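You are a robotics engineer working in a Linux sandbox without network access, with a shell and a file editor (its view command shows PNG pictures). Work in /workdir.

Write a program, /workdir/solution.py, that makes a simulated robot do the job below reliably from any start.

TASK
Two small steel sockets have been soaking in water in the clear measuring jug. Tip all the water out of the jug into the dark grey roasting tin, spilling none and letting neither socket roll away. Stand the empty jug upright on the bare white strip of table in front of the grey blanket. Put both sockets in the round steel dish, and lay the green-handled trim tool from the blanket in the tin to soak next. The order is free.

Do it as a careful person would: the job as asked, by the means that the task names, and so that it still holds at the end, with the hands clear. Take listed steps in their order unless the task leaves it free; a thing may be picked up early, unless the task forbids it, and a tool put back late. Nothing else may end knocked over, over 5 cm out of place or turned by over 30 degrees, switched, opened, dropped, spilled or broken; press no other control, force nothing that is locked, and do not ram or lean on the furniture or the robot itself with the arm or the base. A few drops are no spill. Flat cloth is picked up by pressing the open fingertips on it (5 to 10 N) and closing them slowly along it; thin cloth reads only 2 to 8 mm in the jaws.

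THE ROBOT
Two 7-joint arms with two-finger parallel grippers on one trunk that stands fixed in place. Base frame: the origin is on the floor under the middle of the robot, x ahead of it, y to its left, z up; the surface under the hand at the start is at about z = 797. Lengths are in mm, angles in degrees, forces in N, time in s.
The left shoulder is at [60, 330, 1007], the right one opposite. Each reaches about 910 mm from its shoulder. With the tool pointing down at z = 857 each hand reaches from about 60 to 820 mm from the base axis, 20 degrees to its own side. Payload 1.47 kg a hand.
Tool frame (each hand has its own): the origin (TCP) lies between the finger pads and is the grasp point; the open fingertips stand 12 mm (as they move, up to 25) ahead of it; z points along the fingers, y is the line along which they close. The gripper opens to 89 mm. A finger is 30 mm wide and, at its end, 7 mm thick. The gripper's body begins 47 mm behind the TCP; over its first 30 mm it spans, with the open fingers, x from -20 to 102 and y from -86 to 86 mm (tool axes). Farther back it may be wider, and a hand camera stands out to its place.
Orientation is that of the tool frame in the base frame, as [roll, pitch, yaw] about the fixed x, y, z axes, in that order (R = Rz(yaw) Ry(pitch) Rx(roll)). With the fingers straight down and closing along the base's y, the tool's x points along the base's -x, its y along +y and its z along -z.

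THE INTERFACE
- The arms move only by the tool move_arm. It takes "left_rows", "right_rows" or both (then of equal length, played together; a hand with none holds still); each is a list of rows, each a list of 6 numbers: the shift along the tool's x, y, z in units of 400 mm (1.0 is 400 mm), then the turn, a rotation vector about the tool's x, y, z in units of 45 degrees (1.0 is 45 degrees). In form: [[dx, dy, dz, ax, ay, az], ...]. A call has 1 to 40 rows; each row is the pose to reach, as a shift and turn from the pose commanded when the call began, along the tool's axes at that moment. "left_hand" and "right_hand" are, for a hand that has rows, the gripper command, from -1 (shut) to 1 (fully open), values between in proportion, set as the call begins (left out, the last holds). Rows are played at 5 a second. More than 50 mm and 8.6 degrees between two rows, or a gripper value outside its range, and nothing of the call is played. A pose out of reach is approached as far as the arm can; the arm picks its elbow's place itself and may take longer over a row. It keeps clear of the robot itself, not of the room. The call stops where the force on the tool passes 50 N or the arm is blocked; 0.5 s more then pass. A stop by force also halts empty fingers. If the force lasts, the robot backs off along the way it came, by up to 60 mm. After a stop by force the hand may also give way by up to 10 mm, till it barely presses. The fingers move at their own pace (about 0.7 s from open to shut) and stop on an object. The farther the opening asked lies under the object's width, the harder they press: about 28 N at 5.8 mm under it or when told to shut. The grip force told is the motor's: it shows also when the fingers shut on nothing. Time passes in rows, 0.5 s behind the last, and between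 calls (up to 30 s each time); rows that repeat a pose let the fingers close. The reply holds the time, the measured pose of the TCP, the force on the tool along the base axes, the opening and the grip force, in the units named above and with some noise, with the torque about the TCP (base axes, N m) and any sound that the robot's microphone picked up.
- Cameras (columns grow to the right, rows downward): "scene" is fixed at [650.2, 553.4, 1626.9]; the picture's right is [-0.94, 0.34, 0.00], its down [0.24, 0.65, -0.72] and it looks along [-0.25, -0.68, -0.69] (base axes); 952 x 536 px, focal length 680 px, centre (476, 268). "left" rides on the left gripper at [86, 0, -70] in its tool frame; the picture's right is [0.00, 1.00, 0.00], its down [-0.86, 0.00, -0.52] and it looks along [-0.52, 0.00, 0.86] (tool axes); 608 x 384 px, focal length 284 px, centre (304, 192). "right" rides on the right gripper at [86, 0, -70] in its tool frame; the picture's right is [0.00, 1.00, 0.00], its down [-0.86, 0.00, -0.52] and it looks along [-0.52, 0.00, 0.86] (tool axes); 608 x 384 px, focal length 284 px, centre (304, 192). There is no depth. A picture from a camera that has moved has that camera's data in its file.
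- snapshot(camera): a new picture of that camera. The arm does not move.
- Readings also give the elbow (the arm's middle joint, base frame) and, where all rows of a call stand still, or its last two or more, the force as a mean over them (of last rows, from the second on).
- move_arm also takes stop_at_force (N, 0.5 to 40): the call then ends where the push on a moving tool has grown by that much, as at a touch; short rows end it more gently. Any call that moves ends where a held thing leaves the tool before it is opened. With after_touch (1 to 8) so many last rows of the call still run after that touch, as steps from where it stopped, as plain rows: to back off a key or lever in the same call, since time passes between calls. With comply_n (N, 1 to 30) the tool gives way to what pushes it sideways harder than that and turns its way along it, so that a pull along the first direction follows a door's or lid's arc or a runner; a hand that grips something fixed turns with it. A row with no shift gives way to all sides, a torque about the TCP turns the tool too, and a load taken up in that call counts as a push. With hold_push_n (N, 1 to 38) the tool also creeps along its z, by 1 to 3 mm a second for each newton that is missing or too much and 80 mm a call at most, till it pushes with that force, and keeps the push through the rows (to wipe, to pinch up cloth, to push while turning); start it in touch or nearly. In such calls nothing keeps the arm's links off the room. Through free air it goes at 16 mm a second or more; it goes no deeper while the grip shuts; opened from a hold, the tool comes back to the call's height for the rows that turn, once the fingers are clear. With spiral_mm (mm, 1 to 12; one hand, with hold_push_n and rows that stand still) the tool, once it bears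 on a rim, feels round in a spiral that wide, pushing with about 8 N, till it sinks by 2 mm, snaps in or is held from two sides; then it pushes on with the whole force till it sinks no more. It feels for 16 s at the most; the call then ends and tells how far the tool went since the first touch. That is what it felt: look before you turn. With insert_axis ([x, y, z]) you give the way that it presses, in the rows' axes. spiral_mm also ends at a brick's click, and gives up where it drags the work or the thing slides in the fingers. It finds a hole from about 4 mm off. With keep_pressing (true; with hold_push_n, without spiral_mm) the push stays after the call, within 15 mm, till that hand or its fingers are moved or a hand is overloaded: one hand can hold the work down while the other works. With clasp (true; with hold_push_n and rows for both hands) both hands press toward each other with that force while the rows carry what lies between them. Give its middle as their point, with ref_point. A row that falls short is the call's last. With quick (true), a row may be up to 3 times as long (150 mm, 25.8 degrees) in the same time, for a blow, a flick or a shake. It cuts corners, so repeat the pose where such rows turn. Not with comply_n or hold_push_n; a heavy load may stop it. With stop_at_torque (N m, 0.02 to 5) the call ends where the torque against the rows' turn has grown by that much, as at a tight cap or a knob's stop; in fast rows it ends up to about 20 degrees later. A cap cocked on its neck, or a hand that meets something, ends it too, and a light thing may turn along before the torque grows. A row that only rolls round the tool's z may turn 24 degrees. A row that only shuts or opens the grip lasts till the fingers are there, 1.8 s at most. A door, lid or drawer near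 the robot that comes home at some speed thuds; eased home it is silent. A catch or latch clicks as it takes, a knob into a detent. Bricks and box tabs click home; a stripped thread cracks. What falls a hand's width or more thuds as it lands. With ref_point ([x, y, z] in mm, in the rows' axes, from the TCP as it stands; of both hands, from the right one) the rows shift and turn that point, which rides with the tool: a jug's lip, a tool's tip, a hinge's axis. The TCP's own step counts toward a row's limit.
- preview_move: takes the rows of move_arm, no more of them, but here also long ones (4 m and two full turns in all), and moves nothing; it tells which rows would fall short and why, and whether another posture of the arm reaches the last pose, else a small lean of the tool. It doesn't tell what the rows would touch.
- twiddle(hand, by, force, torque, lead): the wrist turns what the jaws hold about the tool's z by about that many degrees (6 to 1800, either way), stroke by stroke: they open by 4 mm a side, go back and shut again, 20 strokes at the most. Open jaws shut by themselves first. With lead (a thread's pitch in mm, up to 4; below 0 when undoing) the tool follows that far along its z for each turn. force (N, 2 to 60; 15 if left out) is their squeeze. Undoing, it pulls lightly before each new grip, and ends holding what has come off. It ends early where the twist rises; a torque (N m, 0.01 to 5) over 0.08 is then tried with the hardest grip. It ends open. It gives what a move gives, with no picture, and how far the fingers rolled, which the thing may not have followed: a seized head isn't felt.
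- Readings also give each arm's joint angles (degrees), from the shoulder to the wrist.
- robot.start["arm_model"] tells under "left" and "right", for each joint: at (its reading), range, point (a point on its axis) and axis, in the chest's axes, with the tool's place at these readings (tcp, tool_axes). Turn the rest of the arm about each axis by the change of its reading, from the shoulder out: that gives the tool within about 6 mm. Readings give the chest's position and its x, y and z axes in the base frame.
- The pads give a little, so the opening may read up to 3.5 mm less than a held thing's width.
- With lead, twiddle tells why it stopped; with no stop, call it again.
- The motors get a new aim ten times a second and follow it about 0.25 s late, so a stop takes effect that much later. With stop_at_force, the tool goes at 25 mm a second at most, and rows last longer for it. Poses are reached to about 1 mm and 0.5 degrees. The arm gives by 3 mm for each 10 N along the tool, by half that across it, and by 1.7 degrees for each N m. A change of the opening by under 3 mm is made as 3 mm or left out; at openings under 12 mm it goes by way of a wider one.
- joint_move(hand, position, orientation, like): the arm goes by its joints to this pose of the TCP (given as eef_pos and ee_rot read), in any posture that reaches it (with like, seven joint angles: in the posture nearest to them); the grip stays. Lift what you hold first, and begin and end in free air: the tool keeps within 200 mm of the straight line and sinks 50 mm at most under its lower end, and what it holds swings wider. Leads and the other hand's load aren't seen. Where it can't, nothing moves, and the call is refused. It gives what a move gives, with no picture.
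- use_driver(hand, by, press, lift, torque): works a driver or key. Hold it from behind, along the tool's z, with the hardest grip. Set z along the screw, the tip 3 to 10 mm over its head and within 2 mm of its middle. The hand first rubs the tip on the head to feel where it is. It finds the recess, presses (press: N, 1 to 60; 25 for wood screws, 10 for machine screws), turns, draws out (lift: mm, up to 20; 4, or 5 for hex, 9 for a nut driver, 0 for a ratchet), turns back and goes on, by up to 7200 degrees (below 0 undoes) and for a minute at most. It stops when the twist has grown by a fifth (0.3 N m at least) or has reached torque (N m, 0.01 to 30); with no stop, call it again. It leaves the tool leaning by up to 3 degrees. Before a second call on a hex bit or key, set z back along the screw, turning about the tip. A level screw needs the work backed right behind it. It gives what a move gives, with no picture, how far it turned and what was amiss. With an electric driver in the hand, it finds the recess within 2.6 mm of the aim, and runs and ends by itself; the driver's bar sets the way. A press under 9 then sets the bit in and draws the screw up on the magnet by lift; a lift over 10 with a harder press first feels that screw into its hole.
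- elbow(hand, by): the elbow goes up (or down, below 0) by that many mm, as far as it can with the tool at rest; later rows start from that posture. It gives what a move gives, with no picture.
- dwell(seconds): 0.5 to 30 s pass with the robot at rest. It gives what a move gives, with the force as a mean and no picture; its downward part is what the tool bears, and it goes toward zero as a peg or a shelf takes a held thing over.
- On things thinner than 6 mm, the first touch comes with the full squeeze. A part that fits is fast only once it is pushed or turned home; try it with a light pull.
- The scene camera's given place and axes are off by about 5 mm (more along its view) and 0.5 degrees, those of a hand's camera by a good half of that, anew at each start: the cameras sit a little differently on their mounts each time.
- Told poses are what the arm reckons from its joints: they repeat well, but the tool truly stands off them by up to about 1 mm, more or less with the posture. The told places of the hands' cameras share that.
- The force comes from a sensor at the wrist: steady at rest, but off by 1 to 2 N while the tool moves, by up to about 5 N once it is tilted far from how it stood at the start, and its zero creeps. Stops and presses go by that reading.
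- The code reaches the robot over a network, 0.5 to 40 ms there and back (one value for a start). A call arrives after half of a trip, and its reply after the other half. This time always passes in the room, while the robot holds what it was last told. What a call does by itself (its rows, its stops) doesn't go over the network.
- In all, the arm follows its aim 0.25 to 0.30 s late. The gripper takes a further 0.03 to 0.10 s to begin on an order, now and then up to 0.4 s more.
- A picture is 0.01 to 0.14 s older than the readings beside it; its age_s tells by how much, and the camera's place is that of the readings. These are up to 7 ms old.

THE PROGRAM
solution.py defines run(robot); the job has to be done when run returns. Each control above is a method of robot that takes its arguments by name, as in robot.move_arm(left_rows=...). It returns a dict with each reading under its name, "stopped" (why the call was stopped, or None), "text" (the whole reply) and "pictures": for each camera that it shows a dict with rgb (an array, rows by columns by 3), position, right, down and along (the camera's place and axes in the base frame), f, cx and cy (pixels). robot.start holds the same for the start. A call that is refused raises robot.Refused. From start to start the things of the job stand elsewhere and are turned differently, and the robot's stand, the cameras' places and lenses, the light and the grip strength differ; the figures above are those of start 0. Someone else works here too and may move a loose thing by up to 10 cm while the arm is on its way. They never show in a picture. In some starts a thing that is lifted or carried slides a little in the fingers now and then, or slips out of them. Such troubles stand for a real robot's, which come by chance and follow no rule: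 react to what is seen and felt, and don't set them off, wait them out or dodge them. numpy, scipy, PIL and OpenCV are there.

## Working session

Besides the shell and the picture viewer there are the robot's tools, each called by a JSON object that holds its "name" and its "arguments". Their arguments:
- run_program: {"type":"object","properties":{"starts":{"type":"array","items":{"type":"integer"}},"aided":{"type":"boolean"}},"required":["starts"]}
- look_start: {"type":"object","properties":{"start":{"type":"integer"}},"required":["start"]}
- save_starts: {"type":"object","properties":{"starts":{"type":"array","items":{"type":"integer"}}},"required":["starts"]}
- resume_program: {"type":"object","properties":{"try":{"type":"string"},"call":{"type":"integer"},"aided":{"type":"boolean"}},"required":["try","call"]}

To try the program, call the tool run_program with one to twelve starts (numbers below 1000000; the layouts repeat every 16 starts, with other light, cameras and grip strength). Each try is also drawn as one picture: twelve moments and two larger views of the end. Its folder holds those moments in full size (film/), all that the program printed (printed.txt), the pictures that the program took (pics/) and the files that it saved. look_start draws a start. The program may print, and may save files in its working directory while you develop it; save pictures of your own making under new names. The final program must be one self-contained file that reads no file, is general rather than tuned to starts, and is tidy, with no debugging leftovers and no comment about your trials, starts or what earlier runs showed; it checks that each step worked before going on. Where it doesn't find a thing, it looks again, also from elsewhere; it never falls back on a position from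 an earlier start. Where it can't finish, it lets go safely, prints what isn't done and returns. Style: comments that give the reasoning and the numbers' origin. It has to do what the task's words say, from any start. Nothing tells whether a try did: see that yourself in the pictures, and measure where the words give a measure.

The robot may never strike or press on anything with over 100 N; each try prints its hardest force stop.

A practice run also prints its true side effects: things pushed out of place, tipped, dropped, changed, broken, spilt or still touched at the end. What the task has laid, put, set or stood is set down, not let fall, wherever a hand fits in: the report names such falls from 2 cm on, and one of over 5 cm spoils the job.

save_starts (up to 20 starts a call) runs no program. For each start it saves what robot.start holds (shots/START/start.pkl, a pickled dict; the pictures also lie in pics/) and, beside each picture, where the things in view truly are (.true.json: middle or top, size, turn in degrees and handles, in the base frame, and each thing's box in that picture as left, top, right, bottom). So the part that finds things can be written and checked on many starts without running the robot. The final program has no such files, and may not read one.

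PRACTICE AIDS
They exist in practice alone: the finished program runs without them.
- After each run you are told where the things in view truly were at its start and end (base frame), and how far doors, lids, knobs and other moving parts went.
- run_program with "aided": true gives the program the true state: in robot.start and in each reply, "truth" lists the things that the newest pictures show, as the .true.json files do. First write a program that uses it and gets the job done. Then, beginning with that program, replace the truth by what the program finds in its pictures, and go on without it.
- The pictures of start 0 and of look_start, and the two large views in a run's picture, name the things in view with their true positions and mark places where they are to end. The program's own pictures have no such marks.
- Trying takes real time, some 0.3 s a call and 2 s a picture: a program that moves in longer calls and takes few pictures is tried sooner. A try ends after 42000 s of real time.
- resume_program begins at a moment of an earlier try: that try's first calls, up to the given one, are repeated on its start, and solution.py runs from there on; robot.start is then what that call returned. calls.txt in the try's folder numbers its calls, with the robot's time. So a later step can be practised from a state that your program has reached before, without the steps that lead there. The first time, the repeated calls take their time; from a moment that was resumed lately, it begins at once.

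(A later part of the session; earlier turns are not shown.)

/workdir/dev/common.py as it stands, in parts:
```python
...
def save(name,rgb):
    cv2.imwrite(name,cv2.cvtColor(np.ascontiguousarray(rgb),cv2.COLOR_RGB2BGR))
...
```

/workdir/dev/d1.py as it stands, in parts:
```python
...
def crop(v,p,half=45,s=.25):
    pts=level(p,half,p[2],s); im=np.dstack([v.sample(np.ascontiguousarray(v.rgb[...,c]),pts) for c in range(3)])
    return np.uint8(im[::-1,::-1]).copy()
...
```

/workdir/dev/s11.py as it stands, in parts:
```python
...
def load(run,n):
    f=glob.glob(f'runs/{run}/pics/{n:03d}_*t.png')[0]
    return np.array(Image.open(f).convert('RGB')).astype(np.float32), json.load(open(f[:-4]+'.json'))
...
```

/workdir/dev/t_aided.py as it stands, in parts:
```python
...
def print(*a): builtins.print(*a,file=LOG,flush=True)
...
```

View /workdir/runs/030_start264/film.png

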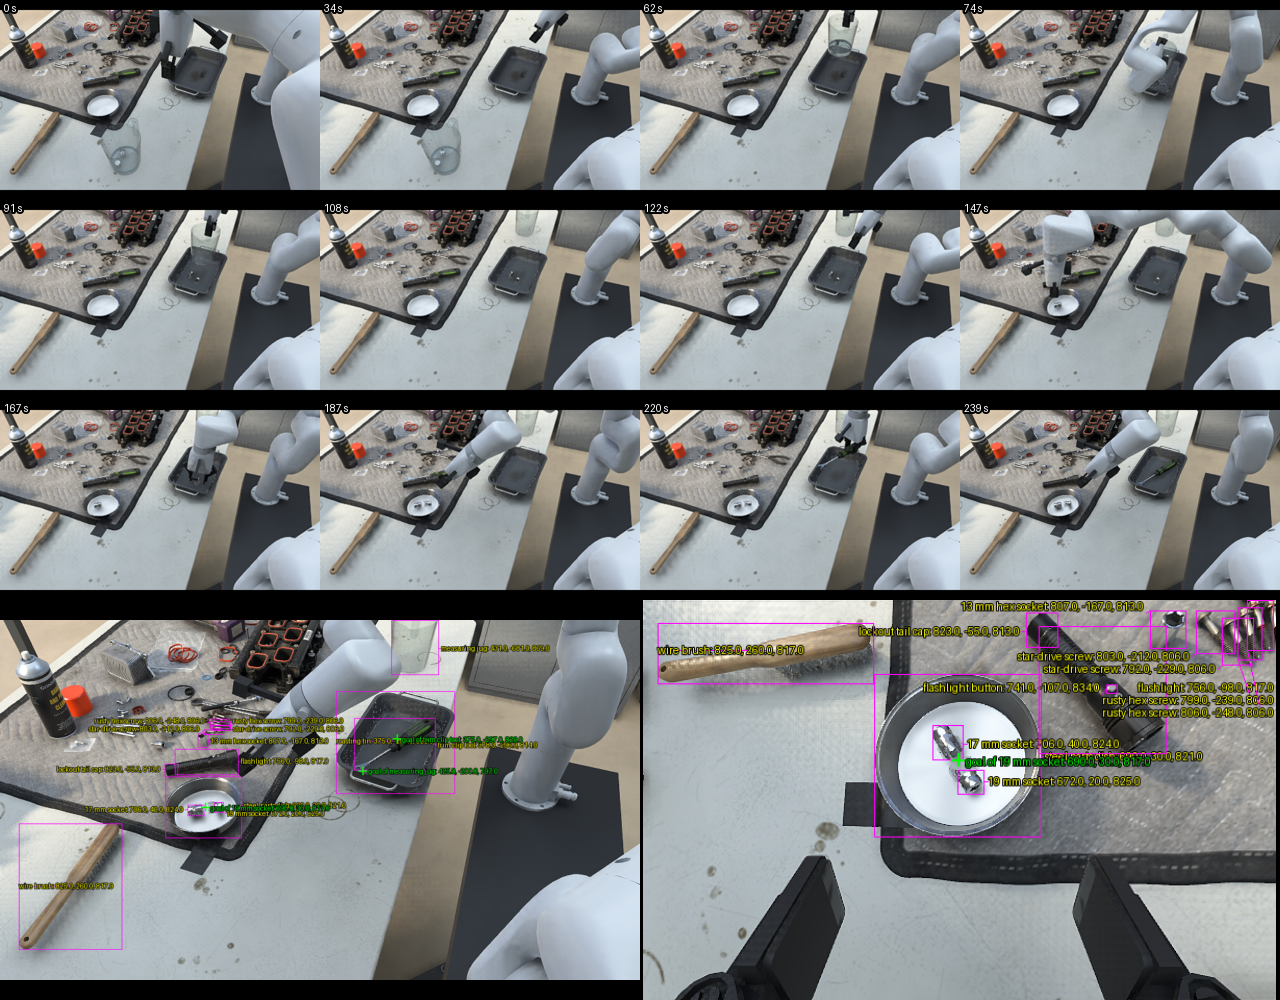

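View /workdir/runs/030_start262/film.png

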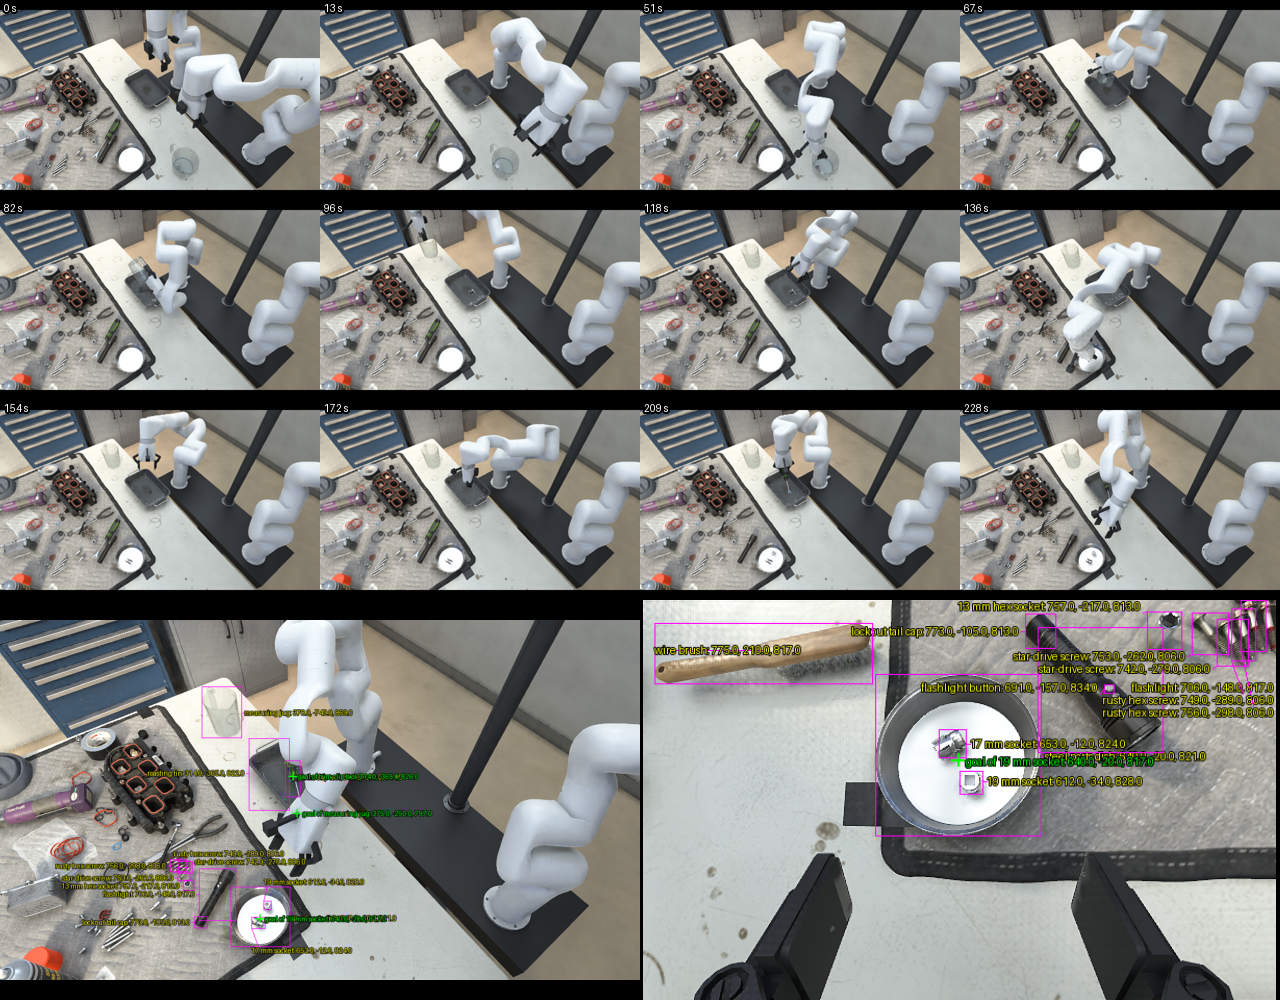

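{"name": "run_program", "arguments": {"starts": [268,269,270,271,272,273]}}

```text
start 268: the program ran to its end; ended at 248 s after 130 calls; force stops 0; side effects: none; picture: runs/031_start268/film.png
truly, at the start (base frame, mm): measuring jug middle [500.0, 205.0, 869.0], turned -90.0 degrees; roasting tin middle [469.0, -203.0, 822.0], turned 96.0 degrees; bare table strip top [425.0, -200.0, 797.0], turned -90.0 degrees; 17 mm socket middle [520.0, 200.0, 815.0], turned -90.0 degrees; steel parts dish middle [690.0, 30.0, 821.0], turned -90.0 degrees; trim clip tool middle [736.0, -152.0, 813.0], turned -90.0 degrees
truly, at the end (base frame, mm): measuring jug middle [430.0, -589.0, 869.0], turned -84.0 degrees; roasting tin middle [469.0, -203.0, 822.0], turned 96.0 degrees; bare table strip top [425.0, -200.0, 797.0], turned -90.0 degrees; 17 mm socket middle [680.0, 26.0, 824.0], turned -150.0 degrees; steel parts dish middle [690.0, 30.0, 821.0], turned -90.0 degrees; 19 mm socket middle [722.0, 49.0, 828.0], turned 156.0 degrees; trim clip tool middle [467.0, -203.0, 814.0], turned -49.0 degrees; flashlight button middle [741.0, -107.0, 834.0], slid to -0.0 (shut 0.0, open 2.0); flashlight middle [756.0, -98.0, 817.0], turned -58.0 degrees; lockout tail cap middle [823.0, -55.0, 813.0], turned to 0.0 degrees (shut 0.0, open 90.0); 13 mm hex socket middle [807.0, -167.0, 813.0], turned 110.0 degrees; star-drive screw middle [803.0, -212.0, 806.0], turned -152.0 degrees; star-drive screw middle [792.0, -229.0, 806.0], turned -163.0 degrees; rusty hex screw middle [799.0, -239.0, 806.0], turned -172.0 degrees; wire brush middle [825.0, 260.0, 817.0], turned -86.0 degrees; rusty hex screw middle [806.0, -248.0, 806.0], turned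 -171.0 degrees
truly, parts that move: lockout tail cap turns from 0 (shut) to 90 (open) degrees: 0 at the start, 0 to 0 on the way, 0 at the end; pliers handle turns from 0 (shut) to 22 (open) degrees: -0 at the start, -0 to -0 on the way, -0 at the end; near left captive bolt slides from 0 (shut) to 10 (open) mm: -0 at the start, -0 to -0 on the way, -0 at the end; near second captive bolt slides from 0 (shut) to 10 (open) mm: -0 at the start, -0 to -0 on the way, -0 at the end; near third captive bolt slides from 0 (shut) to 10 (open) mm: -0 at the start, -0 to -0 on the way, -0 at the end; swivel drive turns from -10 (shut) to 115 (open) degrees: 0 at the start, 0 to 0 on the way, 0 at the end; flashlight button slides from 0 (shut) to 2 (open) mm: -0 at the start, -0 to -0 on the way, -0 at the end; swivel block turns from -40 (shut) to 40 (open) degrees: -0 at the start, -0 to -0 on the way, -0 at the end
At 130 s: stopped in row 3 (right hand): the held thing left the tool; the commanded pose is now the measured one
A socket lies in the dish without having been set down there; it is left as it is
At 209 s: stopped in row 5 (right hand): the held thing left the tool; the commanded pose is now the measured one
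Done: tip the jug out into the tin and stand it on the strip
Done: put both sockets in the dish
Done: lay the trim tool in the tin

start 269: the program ran to its end; ended at 230 s after 109 calls; force stops 0; side effects: none; picture: runs/031_start269/film.png
truly, at the start (base frame, mm): measuring jug middle [450.0, 155.0, 869.0], turned -90.0 degrees; roasting tin middle [333.0, -175.0, 822.0], turned -92.0 degrees; bare table strip top [375.0, -250.0, 797.0], turned -90.0 degrees; 17 mm socket middle [470.0, 150.0, 815.0], turned -90.0 degrees; steel parts dish middle [608.0, 6.0, 821.0], turned -92.0 degrees; trim clip tool middle [686.0, -202.0, 813.0], turned -90.0 degrees
truly, at the end (base frame, mm): measuring jug middle [377.0, -558.0, 869.0], turned -90.0 degrees; roasting tin middle [333.0, -175.0, 822.0], turned -92.0 degrees; bare table strip top [375.0, -250.0, 797.0], turned -90.0 degrees; 17 mm socket middle [621.0, 14.0, 824.0], turned -58.0 degrees; steel parts dish middle [608.0, 6.0, 821.0], turned -92.0 degrees; 19 mm socket middle [578.0, -11.0, 825.0], turned -57.0 degrees; trim clip tool middle [332.0, -175.0, 814.0], turned -57.0 degrees; flashlight button middle [691.0, -157.0, 834.0], slid to -0.0 (shut 0.0, open 2.0); flashlight middle [706.0, -148.0, 817.0], turned -58.0 degrees; lockout tail cap middle [773.0, -105.0, 813.0], turned to 0.0 degrees (shut 0.0, open 90.0); 13 mm hex socket middle [757.0, -217.0, 813.0], turned 110.0 degrees; wire brush middle [775.0, 210.0, 817.0], turned -86.0 degrees; star-drive screw middle [753.0, -262.0, 806.0], turned -152.0 degrees; star-drive screw middle [742.0, -279.0, 806.0], turned -163.0 degrees; rusty hex screw middle [749.0, -289.0, 806.0], turned -172.0 degrees; E6 star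 socket middle [851.0, -172.0, 809.0], turned 99.0 degrees
truly, parts that move: lockout tail cap turns from 0 (shut) to 90 (open) degrees: 0 at the start, 0 to 0 on the way, 0 at the end; near left captive bolt slides from 0 (shut) to 10 (open) mm: -0 at the start, -0 to -0 on the way, -0 at the end; pliers handle turns from 0 (shut) to 22 (open) degrees: -0 at the start, -0 to -0 on the way, -0 at the end; flashlight button slides from 0 (shut) to 2 (open) mm: -0 at the start, -0 to -0 on the way, -0 at the end
Done: tip the jug out into the tin and stand it on the strip
Done: put both sockets in the dish
Done: lay the trim tool in the tin

start 270: the program ran to its end; ended at 220 s after 103 calls; force stops 0; side effects: none; picture: runs/031_start270/film.png
truly, at the start (base frame, mm): measuring jug middle [450.0, 205.0, 869.0], turned -90.0 degrees; roasting tin middle [374.0, -258.0, 822.0], turned 82.0 degrees; bare table strip top [375.0, -200.0, 797.0], turned -90.0 degrees; 17 mm socket middle [470.0, 200.0, 815.0], turned -90.0 degrees; steel parts dish middle [640.0, 30.0, 821.0], turned -90.0 degrees; trim clip tool middle [686.0, -152.0, 813.0], turned -90.0 degrees
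truly, at the end (base frame, mm): measuring jug middle [367.0, -640.0, 869.0], turned -116.0 degrees; roasting tin middle [374.0, -258.0, 822.0], turned 82.0 degrees; bare table strip top [375.0, -200.0, 797.0], turned -90.0 degrees; 17 mm socket middle [653.0, 40.0, 824.0], turned 122.0 degrees; steel parts dish middle [640.0, 30.0, 821.0], turned -90.0 degrees; 19 mm socket middle [620.0, 19.0, 825.0], turned 122.0 degrees; trim clip tool middle [374.0, -259.0, 814.0], turned -64.0 degrees; flashlight button middle [691.0, -107.0, 834.0], slid to -0.0 (shut 0.0, open 2.0); flashlight middle [706.0, -98.0, 817.0], turned -58.0 degrees; lockout tail cap middle [773.0, -55.0, 813.0], turned to 0.0 degrees (shut 0.0, open 90.0); 13 mm hex socket middle [757.0, -167.0, 813.0], turned 110.0 degrees; star-drive screw middle [753.0, -212.0, 806.0], turned -152.0 degrees; star-drive screw middle [742.0, -229.0, 806.0], turned -163.0 degrees; rusty hex screw middle [749.0, -239.0, 806.0], turned -172.0 degrees; wire brush middle [775.0, 260.0, 817.0], turned -86.0 degrees; rusty hex screw middle [756.0, -248.0, 806.0], turned -171.0 degrees
truly, parts that move: lockout tail cap turns from 0 (shut) to 90 (open) degrees: 0 at the start, 0 to 0 on the way, 0 at the end; near left captive bolt slides from 0 (shut) to 10 (open) mm: -0 at the start, -0 to -0 on the way, -0 at the end; swivel drive turns from -10 (shut) to 115 (open) degrees: 0 at the start, 0 to 0 on the way, 0 at the end; pliers handle turns from 0 (shut) to 22 (open) degrees: -0 at the start, -0 to -0 on the way, -0 at the end; far left captive bolt slides from 0 (shut) to 10 (open) mm: -0 at the start, -0 to -0 on the way, -0 at the end; flashlight button slides from 0 (shut) to 2 (open) mm: -0 at the start, -0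 to -0 on the way, -0 at the end
Done: tip the jug out into the tin and stand it on the strip
Done: put both sockets in the dish
Done: lay the trim tool in the tin

start 271: the program ran to its end; ended at 321 s after 173 calls; force stops 0; side effects: none; picture: runs/031_start271/film.png
truly, at the start (base frame, mm): measuring jug middle [450.0, 205.0, 869.0], turned -90.0 degrees; roasting tin middle [371.0, -190.0, 822.0], turned -72.0 degrees; bare table strip top [375.0, -200.0, 797.0], turned -90.0 degrees; 17 mm socket middle [470.0, 200.0, 815.0], turned -90.0 degrees; steel parts dish middle [640.0, 30.0, 821.0], turned -90.0 degrees; trim clip tool middle [686.0, -152.0, 813.0], turned -90.0 degrees
truly, at the end (base frame, mm): measuring jug middle [381.0, -574.0, 869.0], turned -86.0 degrees; roasting tin middle [371.0, -190.0, 822.0], turned -72.0 degrees; bare table strip top [375.0, -200.0, 797.0], turned -90.0 degrees; 17 mm socket middle [655.0, 32.0, 824.0], turned 115.0 degrees; steel parts dish middle [640.0, 30.0, 821.0], turned -90.0 degrees; 19 mm socket middle [614.0, 13.0, 825.0], turned 162.0 degrees; trim clip tool middle [372.0, -188.0, 814.0], turned -37.0 degrees; flashlight button middle [691.0, -107.0, 834.0], slid to -0.0 (shut 0.0, open 2.0); flashlight middle [706.0, -98.0, 817.0], turned -58.0 degrees; lockout tail cap middle [773.0, -55.0, 813.0], turned to -0.0 degrees (shut 0.0, open 90.0); 13 mm hex socket middle [757.0, -167.0, 813.0], turned 110.0 degrees; star-drive screw middle [753.0, -212.0, 806.0], turned -152.0 degrees; star-drive screw middle [742.0, -229.0, 806.0], turned -163.0 degrees; rusty hex screw middle [749.0, -239.0, 806.0], turned -172.0 degrees; wire brush middle [775.0, 260.0, 817.0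], turned -86.0 degrees; rusty hex screw middle [756.0, -248.0, 806.0], turned -171.0 degrees
truly, parts that move: lockout tail cap turns from 0 (shut) to 90 (open) degrees: 0 at the start, 0 to 0 on the way, -0 at the end; near left captive bolt slides from 0 (shut) to 10 (open) mm: -0 at the start, -0 to -0 on the way, -0 at the end; pliers handle turns from 0 (shut) to 22 (open) degrees: -0 at the start, -0 to -0 on the way, -0 at the end; swivel drive turns from -10 (shut) to 115 (open) degrees: 0 at the start, 0 to 0 on the way, 0 at the end; far left captive bolt slides from 0 (shut) to 10 (open) mm: -0 at the start, -0 to -0 on the way, -0 at the end; flashlight button slides from 0 (shut) to 2 (open) mm: -0 at the start, -0 to -0 on the way, -0 at the end
At 96 s: stopped in row 4 (right hand): the held thing left the tool; the commanded pose is now the measured one
At 184 s: stopped in row 4 (right hand): the held thing left the tool; the commanded pose is now the measured one
At 204 s: stopped in row 5 (right hand): the held thing left the tool; the commanded pose is now the measured one
At 225 s: the socket is not where it was
At 280 s: stopped in row 6 (right hand): the held thing left the tool; the commanded pose is now the measured one
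Done: tip the jug out into the tin and stand it on the strip
Done: put both sockets in the dish
Done: lay the trim tool in the tin

start 272: the program ran to its end; ended at 232 s after 116 calls; force stops 0; side effects: spilled 1 ml, and the words allow no drop; picture: runs/031_start272/film.png
truly, at the start (base frame, mm): measuring jug middle [450.0, 155.0, 869.0], turned -90.0 degrees; roasting tin middle [365.0, -187.0, 822.0], turned -62.0 degrees; bare table strip top [375.0, -250.0, 797.0], turned -90.0 degrees; 17 mm socket middle [470.0, 150.0, 815.0], turned -90.0 degrees; steel parts dish middle [640.0, -20.0, 821.0], turned -90.0 degrees; trim clip tool middle [686.0, -202.0, 813.0], turned -90.0 degrees
truly, at the end (base frame, mm): measuring jug middle [381.0, -572.0, 869.0], turned -85.0 degrees; roasting tin middle [365.0, -187.0, 822.0], turned -62.0 degrees; bare table strip top [375.0, -250.0, 797.0], turned -90.0 degrees; 17 mm socket middle [644.0, -18.0, 824.0], turned -62.0 degrees; steel parts dish middle [640.0, -20.0, 821.0], turned -90.0 degrees; 19 mm socket middle [610.0, -42.0, 825.0], turned 118.0 degrees; trim clip tool middle [364.0, -187.0, 814.0], turned -27.0 degrees; flashlight button middle [691.0, -157.0, 834.0], slid to -0.0 (shut 0.0, open 2.0); flashlight middle [706.0, -148.0, 817.0], turned -58.0 degrees; lockout tail cap middle [773.0, -105.0, 813.0], turned to 0.0 degrees (shut 0.0, open 90.0); 13 mm hex socket middle [757.0, -217.0, 813.0], turned 110.0 degrees; star-drive screw middle [753.0, -262.0, 806.0], turned -152.0 degrees; star-drive screw middle [742.0, -279.0, 806.0], turned -163.0 degrees; rusty hex screw middle [749.0, -289.0, 806.0], turned -172.0 degrees; wire brush middle [775.0,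 210.0, 817.0], turned -86.0 degrees; rusty hex screw middle [756.0, -298.0, 806.0], turned -171.0 degrees
truly, parts that move: lockout tail cap turns from 0 (shut) to 90 (open) degrees: 0 at the start, 0 to 0 on the way, 0 at the end; pliers handle turns from 0 (shut) to 22 (open) degrees: -0 at the start, -0 to -0 on the way, -0 at the end; swivel drive turns from -10 (shut) to 115 (open) degrees: 0 at the start, 0 to 0 on the way, 0 at the end; far left captive bolt slides from 0 (shut) to 10 (open) mm: -0 at the start, -0 to -0 on the way, -0 at the end; flashlight button slides from 0 (shut) to 2 (open) mm: -0 at the start, -0 to -0 on the way, -0 at the end; near left captive bolt slides from 0 (shut) to 10 (open) mm: -0 at the start, -0 to -0 on the way, -0 at the end
At 135 s: the held thing left the fingers
At 136 s: stopped in row 3 (right hand): the held thing left the tool; the commanded pose is now the measured one
A socket lies in the dish without having been set down there; it is left as it is
Done: tip the jug out into the tin and stand it on the strip
Done: put both sockets in the dish
Done: lay the trim tool in the tin

start 273: the program ran to its end; ended at 223 s after 106 calls; force stops 0; side effects: none; picture: runs/031_start273/film.png
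truly, at the start (base frame, mm): measuring jug middle [400.0, 155.0, 869.0], turned -90.0 degrees; roasting tin middle [352.0, -292.0, 822.0], turned -81.0 degrees; bare table strip top [325.0, -250.0, 797.0], turned -90.0 degrees; 17 mm socket middle [420.0, 150.0, 815.0], turned -90.0 degrees; steel parts dish middle [590.0, -20.0, 821.0], turned -90.0 degrees; trim clip tool middle [636.0, -202.0, 813.0], turned -90.0 degrees
truly, at the end (base frame, mm): measuring jug middle [330.0, -676.0, 869.0], turned -88.0 degrees; roasting tin middle [352.0, -292.0, 822.0], turned -81.0 degrees; bare table strip top [325.0, -250.0, 797.0], turned -90.0 degrees; 17 mm socket middle [601.0, -11.0, 824.0], turned -59.0 degrees; steel parts dish middle [590.0, -20.0, 821.0], turned -90.0 degrees; 19 mm socket middle [561.0, -35.0, 825.0], turned -19.0 degrees; trim clip tool middle [352.0, -293.0, 814.0], turned -46.0 degrees; flashlight button middle [641.0, -157.0, 834.0], slid to -0.0 (shut 0.0, open 2.0); flashlight middle [656.0, -148.0, 817.0], turned -58.0 degrees; lockout tail cap middle [723.0, -105.0, 813.0], turned to 0.0 degrees (shut 0.0, open 90.0); 13 mm hex socket middle [707.0, -217.0, 813.0], turned 110.0 degrees; star-drive screw middle [703.0, -262.0, 806.0], turned -152.0 degrees; star-drive screw middle [692.0, -279.0, 806.0], turned -163.0 degrees; rusty hex screw middle [699.0, -289.0, 806.0], turned -172.0 degrees; wire brush middle [725.0, 210.0, 817.0], turned -86.0 degrees; rusty hex screw middle [706.0, -298.0, 806.0], turned -171.0 degrees
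truly, parts that move: lockout tail cap turns from 0 (shut) to 90 (open) degrees: 0 at the start, 0 to 0 on the way, 0 at the end; near left captive bolt slides from 0 (shut) to 10 (open) mm: -0 at the start, -0 to -0 on the way, -0 at the end; flashlight button slides from 0 (shut) to 2 (open) mm: -0 at the start, -0 to -0 on the way, -0 at the end; pliers handle turns from 0 (shut) to 22 (open) degrees: -0 at the start, -0 to -0 on the way, -0 at the end; near second captive bolt slides from 0 (shut) to 10 (open) mm: -0 at the start, -0 to -0 on the way, -0 at the end; near third captive bolt slides from 0 (shut) to 10 (open) mm: -0 at the start, -0 to -0 on the way, -0 at the end; swivel drive turns from -10 (shut) to 115 (open) degrees: 0 at the start, 0 to 0 on the way, 0 at the end; far left captive bolt slides from 0 (shut) to 10 (open) mm: -0 at the start, -0 to -0 on the way, -0 at the end
Done: tip the jug out into the tin and stand it on the strip
Done: put both sockets in the dish
Done: lay the trim tool in the tin
```

```bash
cd /workdir; cmp solution.py dev/final_c.py && echo same; for s in 268 271 272; do echo == $s; cat runs/031_start$s/printed.txt; ls runs/031_start$s/film; done; cat runs/031_start272/calls.txt | sed -n 25,120p | cut -c1-100 | tr '\n' ';'
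```

```text
same
== 268
At 130 s: stopped in row 3 (right hand): the held thing left the tool; the commanded pose is now the measured one
A socket lies in the dish without having been set down there; it is left as it is
At 209 s: stopped in row 5 (right hand): the held thing left the tool; the commanded pose is now the measured one
Done: tip the jug out into the tin and stand it on the strip
Done: put both sockets in the dish
Done: lay the trim tool in the tin
00_0s.png
01_32s.png
02_57s.png
03_70s.png
04_93s.png
05_104s.png
06_125s.png
07_142s.png
08_168s.png
09_190s.png
10_223s.png
11_248s.png
== 271
At 96 s: stopped in row 4 (right hand): the held thing left the tool; the commanded pose is now the measured one
At 184 s: stopped in row 4 (right hand): the held thing left the tool; the commanded pose is now the measured one
At 204 s: stopped in row 5 (right hand): the held thing left the tool; the commanded pose is now the measured one
At 225 s: the socket is not where it was
At 280 s: stopped in row 6 (right hand): the held thing left the tool; the commanded pose is now the measured one
Done: tip the jug out into the tin and stand it on the strip
Done: put both sockets in the dish
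Done: lay the trim tool in the tin
00_0s.png
01_39s.png
02_59s.png
03_80s.png
04_99s.png
05_120s.png
06_146s.png
07_174s.png
08_206s.png
09_243s.png
10_286s.png
11_321s.png
== 272
At 135 s: the held thing left the fingers
At 136 s: stopped in row 3 (right hand): the held thing left the tool; the commanded pose is now the measured one
A socket lies in the dish without having been set down there; it is left as it is
Done: tip the jug out into the tin and stand it on the strip
Done: put both sockets in the dish
Done: lay the trim tool in the tin
00_0s.png
01_32s.png
02_52s.png
03_65s.png
04_89s.png
05_100s.png
06_122s.png
07_138s.png
08_162s.png
09_180s.png
10_219s.png
11_232s.png
25 71.4 s move_arm;26 79.9 s move_arm;27 80.7 s move_arm;28 83.2 s dwell;29 88.8 s move_arm;30 90.1 s dwell;31 94.4 s move_arm;32 95.8 s move_arm;33 99.9 s move_arm;34 101.7 s move_arm;35 103.2 s move_arm;36 105.0 s move_arm;37 105.1 s snapshot;38 109.1 s move_arm;39 109.2 s snapshot;40 111.6 s move_arm;41 111.7 s snapshot;42 113.3 s move_arm;43 113.4 s snapshot;44 115.4 s move_arm;45 115.4 s snapshot;46 117.9 s move_arm;47 118.0 s snapshot;48 122.3 s move_arm;49 124.0 s move_arm;50 126.0 s move_arm;51 129.8 s move_arm;52 129.9 s snapshot;53 131.1 s move_arm;54 134.1 s move_arm;55 135.2 s move_arm;56 136.1 s move_arm;57 137.9 s move_arm;58 140.2 s joint_move;59 141.5 s move_arm;60 141.6 s snapshot;61 143.6 s move_arm;62 143.6 s snapshot;63 145.4 s move_arm;64 145.4 s snapshot;65 147.7 s move_arm;66 147.7 s snapshot;67 150.6 s move_arm;68 150.6 s snapshot;69 152.2 s move_arm;70 152.3 s snapshot;71 154.3 s move_arm;72 154.3 s snapshot;73 158.1 s move_arm;74 158.1 s snapshot;75 162.4 s move_arm;76 164.2 s move_arm;77 166.2 s move_arm;78 171.2 s move_arm;79 171.2 s snapshot;80 172.5 s move_arm;81 177.1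 s move_arm;82 178.7 s move_arm;83 180.5 s move_arm;84 183.2 s move_arm;85 183.3 s snapshot;86 185.1 s move_arm;87 185.2 s snapshot;88 187.0 s move_arm;89 187.0 s snapshot;90 189.2 s move_arm;91 189.3 s snapshot;92 192.1 s move_arm;93 192.1 s snapshot;94 193.8 s move_arm;95 193.8 s snapshot;96 195.8 s move_arm;97 195.9 s snapshot;98 198.1 s move_arm;99 198.2 s snapshot;100 201.0 s move_arm;101 201.0 s snapshot;102 205.2 s move_arm;103 207.0 s move_arm;104 209.4 s move_arm;105 212.8 s move_arm;106 212.8 s snapshot;107 214.6 s move_arm;108 218.9 s move_arm;109 220.5 s move_arm;110 222.0 s move_arm;111 225.8 s move_arm;112 225.9 s snapshot;113 228.2 s move_arm;114 228.3 s snapshot;115 232.3 s move_arm;116 232.3 s snapshot;
```

View /workdir/runs/031_start272/film.png

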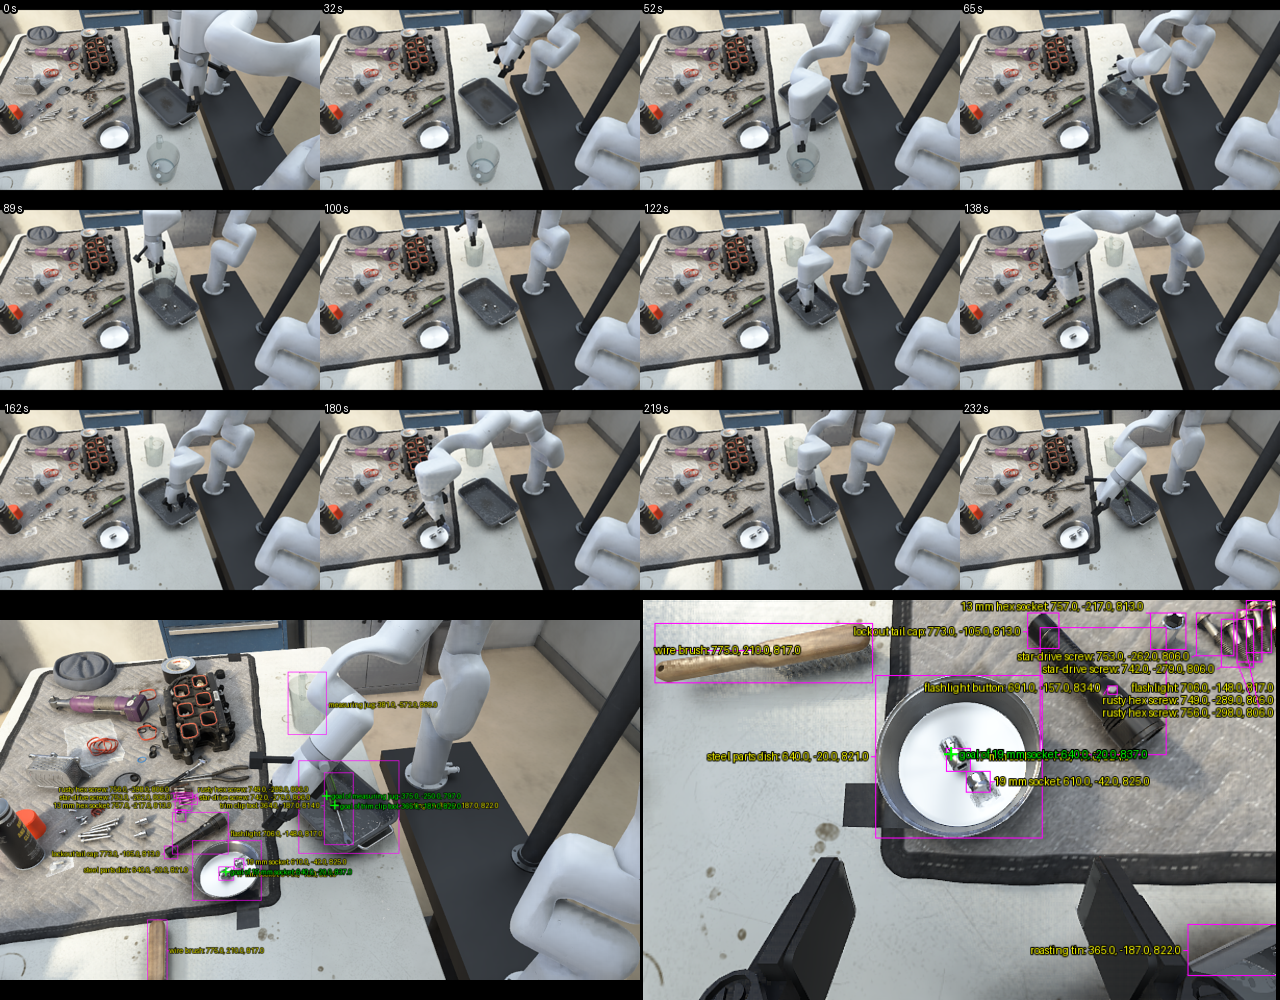

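View /workdir/runs/031_start271/film.png

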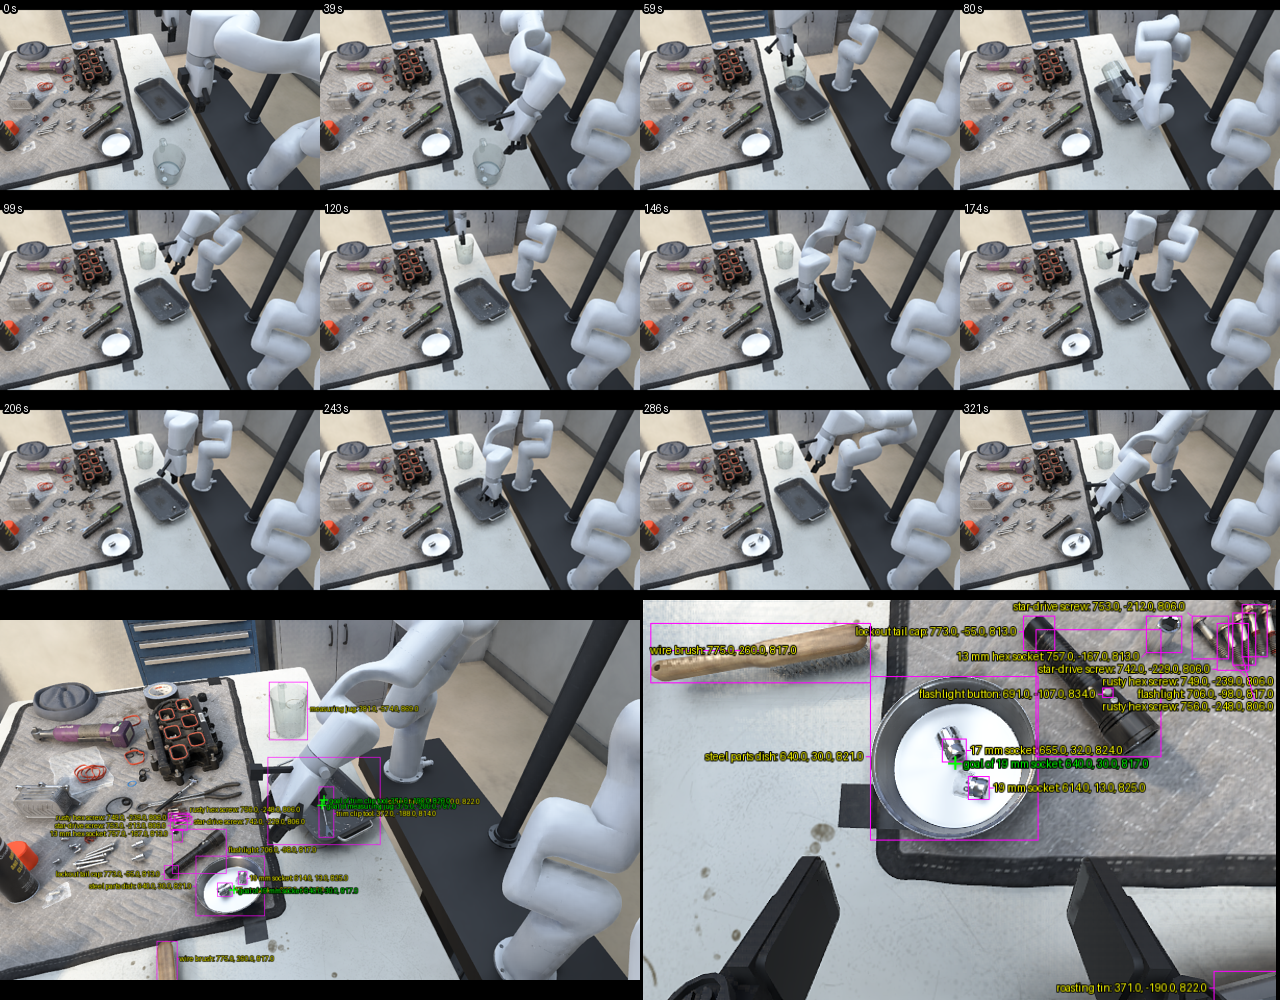

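View /workdir/runs/031_start268/film.png

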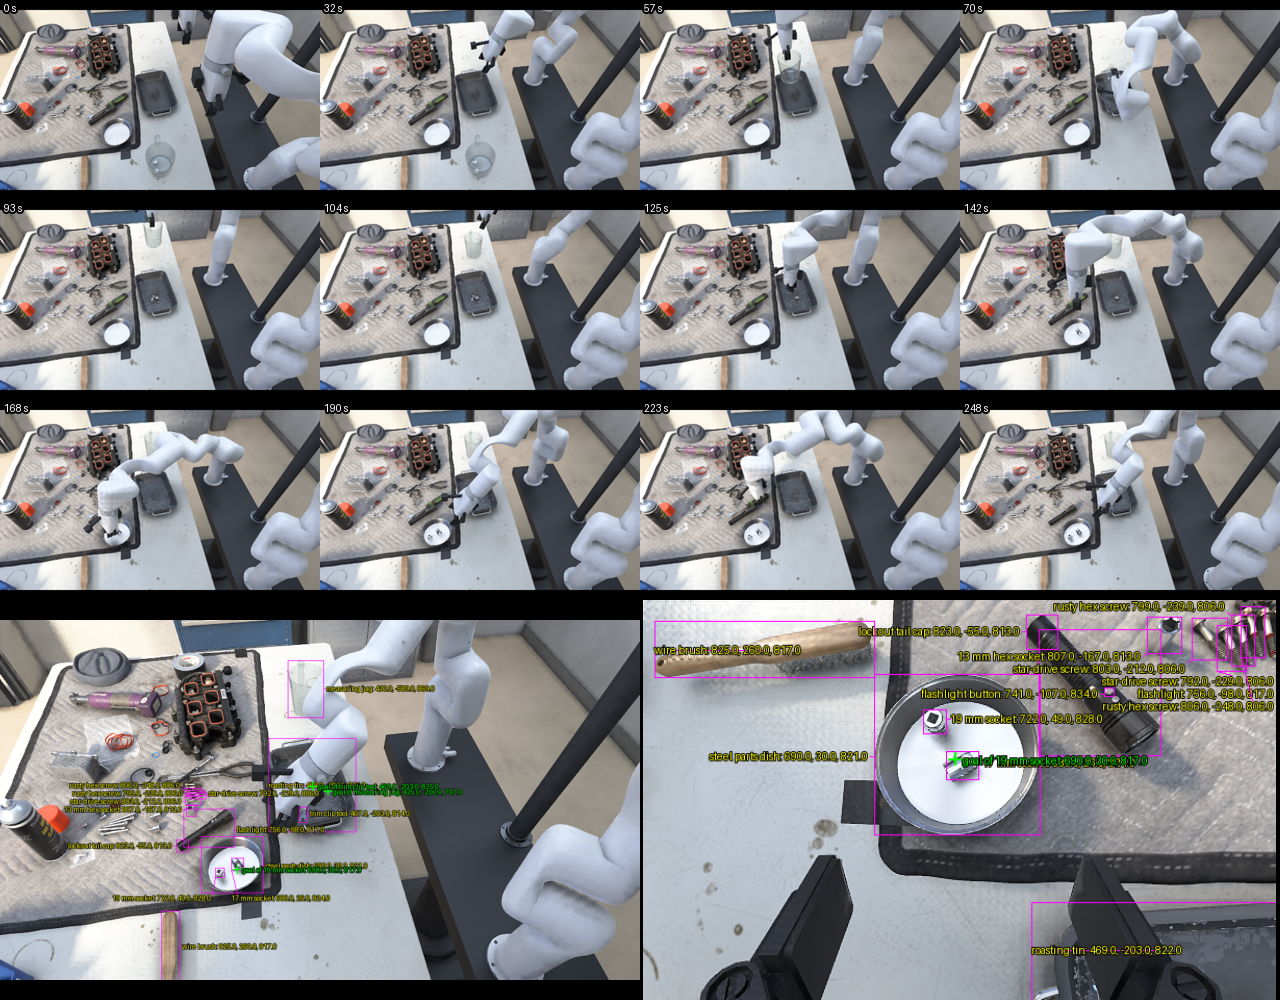

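```bash
cd /workdir; ls runs/031_start272 runs/031_start272/pics | head -70; cat runs/031_start272/pics/$(ls runs/031_start272/pics | grep json | head -1)
```

```text
runs/031_start272:
calls.txt
film
film.png
pics
printed.txt
solution.py

runs/031_start272/pics:
000_left.json
000_left.png
000_right.json
000_right.png
000_scene.json
000_scene.png
004_right.json
004_right.png
006_right.json
006_right.png
008_right.json
008_right.png
011_right.json
011_right.png
013_right.json
013_right.png
016_right.json
016_right.png
022_right.json
022_right.png
029_right.json
029_right.png
049_right.json
049_right.png
052_right.json
052_right.png
054_right.json
054_right.png
056_right.json
056_right.png
059_right.json
059_right.png
061_right.json
061_right.png
068_right.json
068_right.png
077_right.json
077_right.png
079_right.json
079_right.png
082_right.json
082_right.png
084_right.json
084_right.png
086_right.json
086_right.png
088_right.json
088_right.png
091_right.json
091_right.png
093_right.json
093_right.png
100_right.json
100_right.png
107_right.json
107_right.png
109_right.json
109_right.png
111_right.json
111_right.png
113_right.json
{"position": [285.0, 122.9, 1254.3], "right": [0.003, 1.0, 0.0015], "down": [0.8554, -0.0033, 0.5179], "along": [0.5179, -0.0003, -0.8554], "f": 283.8, "cx": 304.0, "cy": 192.0, "age_s": 0.043}
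```

```bash
cd /workdir; cat > dev/s16.py <<'EOF'
import numpy as np
# start: jug, strip, tin, tool, dish, 17, 19 (true end positions from the reports)
R={262:((378,-749,869),(375,-250),(314,-365),(313,-366,814),(640,-20),(653,-12),(612,-34)),
263:((429,-511,869),(425,-200),(404,-127),(402,-126,814),(690,30),(708,39),(660,14)),
264:((431,-681,869),(425,-200),(375,-297),(378,-296,814),(690,30),(706,40),(672,20)),
265:((375,-468,869),(375,-200),(344,-82),(346,-80,814),(634,60),(651,71),(618,49)),
266:((377,-565,869),(375,-200),(355,-180),(355,-180,814),(640,30),(662,43),(623,20)),
267:((380,-575,869),(375,-200),(333,-190),(332,-190,814),(658,60),(674,72),(636,46)),
268:((430,-589,869),(425,-200),(469,-203),(467,-203,814),(690,30),(680,26),(722,49)),
269:((377,-558,869),(375,-250),(333,-175),(332,-175,814),(608,6),(621,14),(578,-11)),
270:((367,-640,869),(375,-200),(374,-258),(374,-259,814),(640,30),(653,40),(620,19)),
271:((381,-574,869),(375,-200),(371,-190),(372,-188,814),(640,30),(655,32),(614,13)),
272:((381,-572,869),(375,-250),(365,-187),(364,-187,814),(640,-20),(644,-18),(610,-42)),
273:((330,-676,869),(325,-250),(352,-292),(352,-293,814),(590,-20),(601,-11),(561,-35))}
for s,(j,st,t,tl,d,a,b) in R.items():
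    g=lambda p,q:round(float(np.hypot(p[0]-q[0],p[1]-q[1])))
    print(s,'jug off strip middle x/y',j[0]-st[0],j[1]-st[1],'tool-tin',g(tl,t),'sockets-dish',g(a,d),g(b,d))
EOF
python3 dev/s16.py
```

```text
262 jug off strip middle x/y 3 -499 tool-tin 1 sockets-dish 15 31
263 jug off strip middle x/y 4 -311 tool-tin 2 sockets-dish 20 34
264 jug off strip middle x/y 6 -481 tool-tin 3 sockets-dish 19 21
265 jug off strip middle x/y 0 -268 tool-tin 3 sockets-dish 20 19
266 jug off strip middle x/y 2 -365 tool-tin 0 sockets-dish 26 20
267 jug off strip middle x/y 5 -375 tool-tin 1 sockets-dish 20 26
268 jug off strip middle x/y 5 -389 tool-tin 2 sockets-dish 11 37
269 jug off strip middle x/y 2 -308 tool-tin 1 sockets-dish 15 34
270 jug off strip middle x/y -8 -440 tool-tin 1 sockets-dish 16 23
271 jug off strip middle x/y 6 -374 tool-tin 2 sockets-dish 15 31
272 jug off strip middle x/y 6 -322 tool-tin 1 sockets-dish 4 37
273 jug off strip middle x/y 5 -426 tool-tin 1 sockets-dish 14 33
```

```bash
cd /workdir; cat > dev/s17.py <<'EOF'
import glob, json, numpy as np
from PIL import Image, ImageDraw
J={262:(378,-749),263:(429,-511),264:(431,-681),265:(375,-468),266:(377,-565),267:(380,-575),268:(430,-589),269:(377,-558),270:(367,-640),271:(381,-574),272:(381,-572),273:(330,-676)}
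sheet=Image.new('RGB',(4*320,3*320))
for n,(s,(x,y)) in enumerate(J.items()):
    d=glob.glob(f'runs/03[01]_start{s}')[0]
    best=None
    for f in sorted(glob.glob(d+'/pics/*_right.json')):
        c=json.load(open(f)); A=np.array([c['right'],c['down'],c['along']])
        v=A@(np.array([x,y,830.])-c['position'])
        u=np.array([c['cx'],c['cy']])+c['f']*v[:2]/v[2]
        if v[2]>0 and v[2]<360 and abs(u[0]-304)<70 and abs(u[1]-170)<70 and int(f.split('/')[-1][:3])>35: best=(f,u)
    if best is None: print(s,'none'); continue
    f,u=best
    im=Image.open(f[:-4]+'png').convert('RGB').crop((int(u[0])-110,int(u[1])-110,int(u[0])+110,int(u[1])+110)).resize((320,320),Image.LANCZOS)
    ImageDraw.Draw(im).text((4,4),f'{s} {f.split("/")[-1]}',fill=(255,0,0))
    sheet.paste(im,(320*(n%4),320*(n//4)))
sheet.save('dev/jugs_last.png')
a=[Image.open(p).convert('RGB') for p in ['runs/031_start272/pics/011_right.png', *sorted(glob.glob('runs/031_start272/pics/*_right.png'))[-3:-1], 'runs/031_start272/pics/054_right.png']]
w,h=a[0].size
m=Image.new('RGB',(2*w,2*h))
for i,im in enumerate(a): m.paste(im,(w*(i%2),h*(i//2)))
m.save('dev/spill_272.png')
EOF
python3 dev/s17.py; cmp solution.py runs/031_start272/solution.py && cmp solution.py runs/030_start262/solution.py && echo "solution.py is the tested file"; grep -nE "open\(|truth|pickle|imwrite|\.save" solution.py
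```

```text
solution.py is the tested file
```

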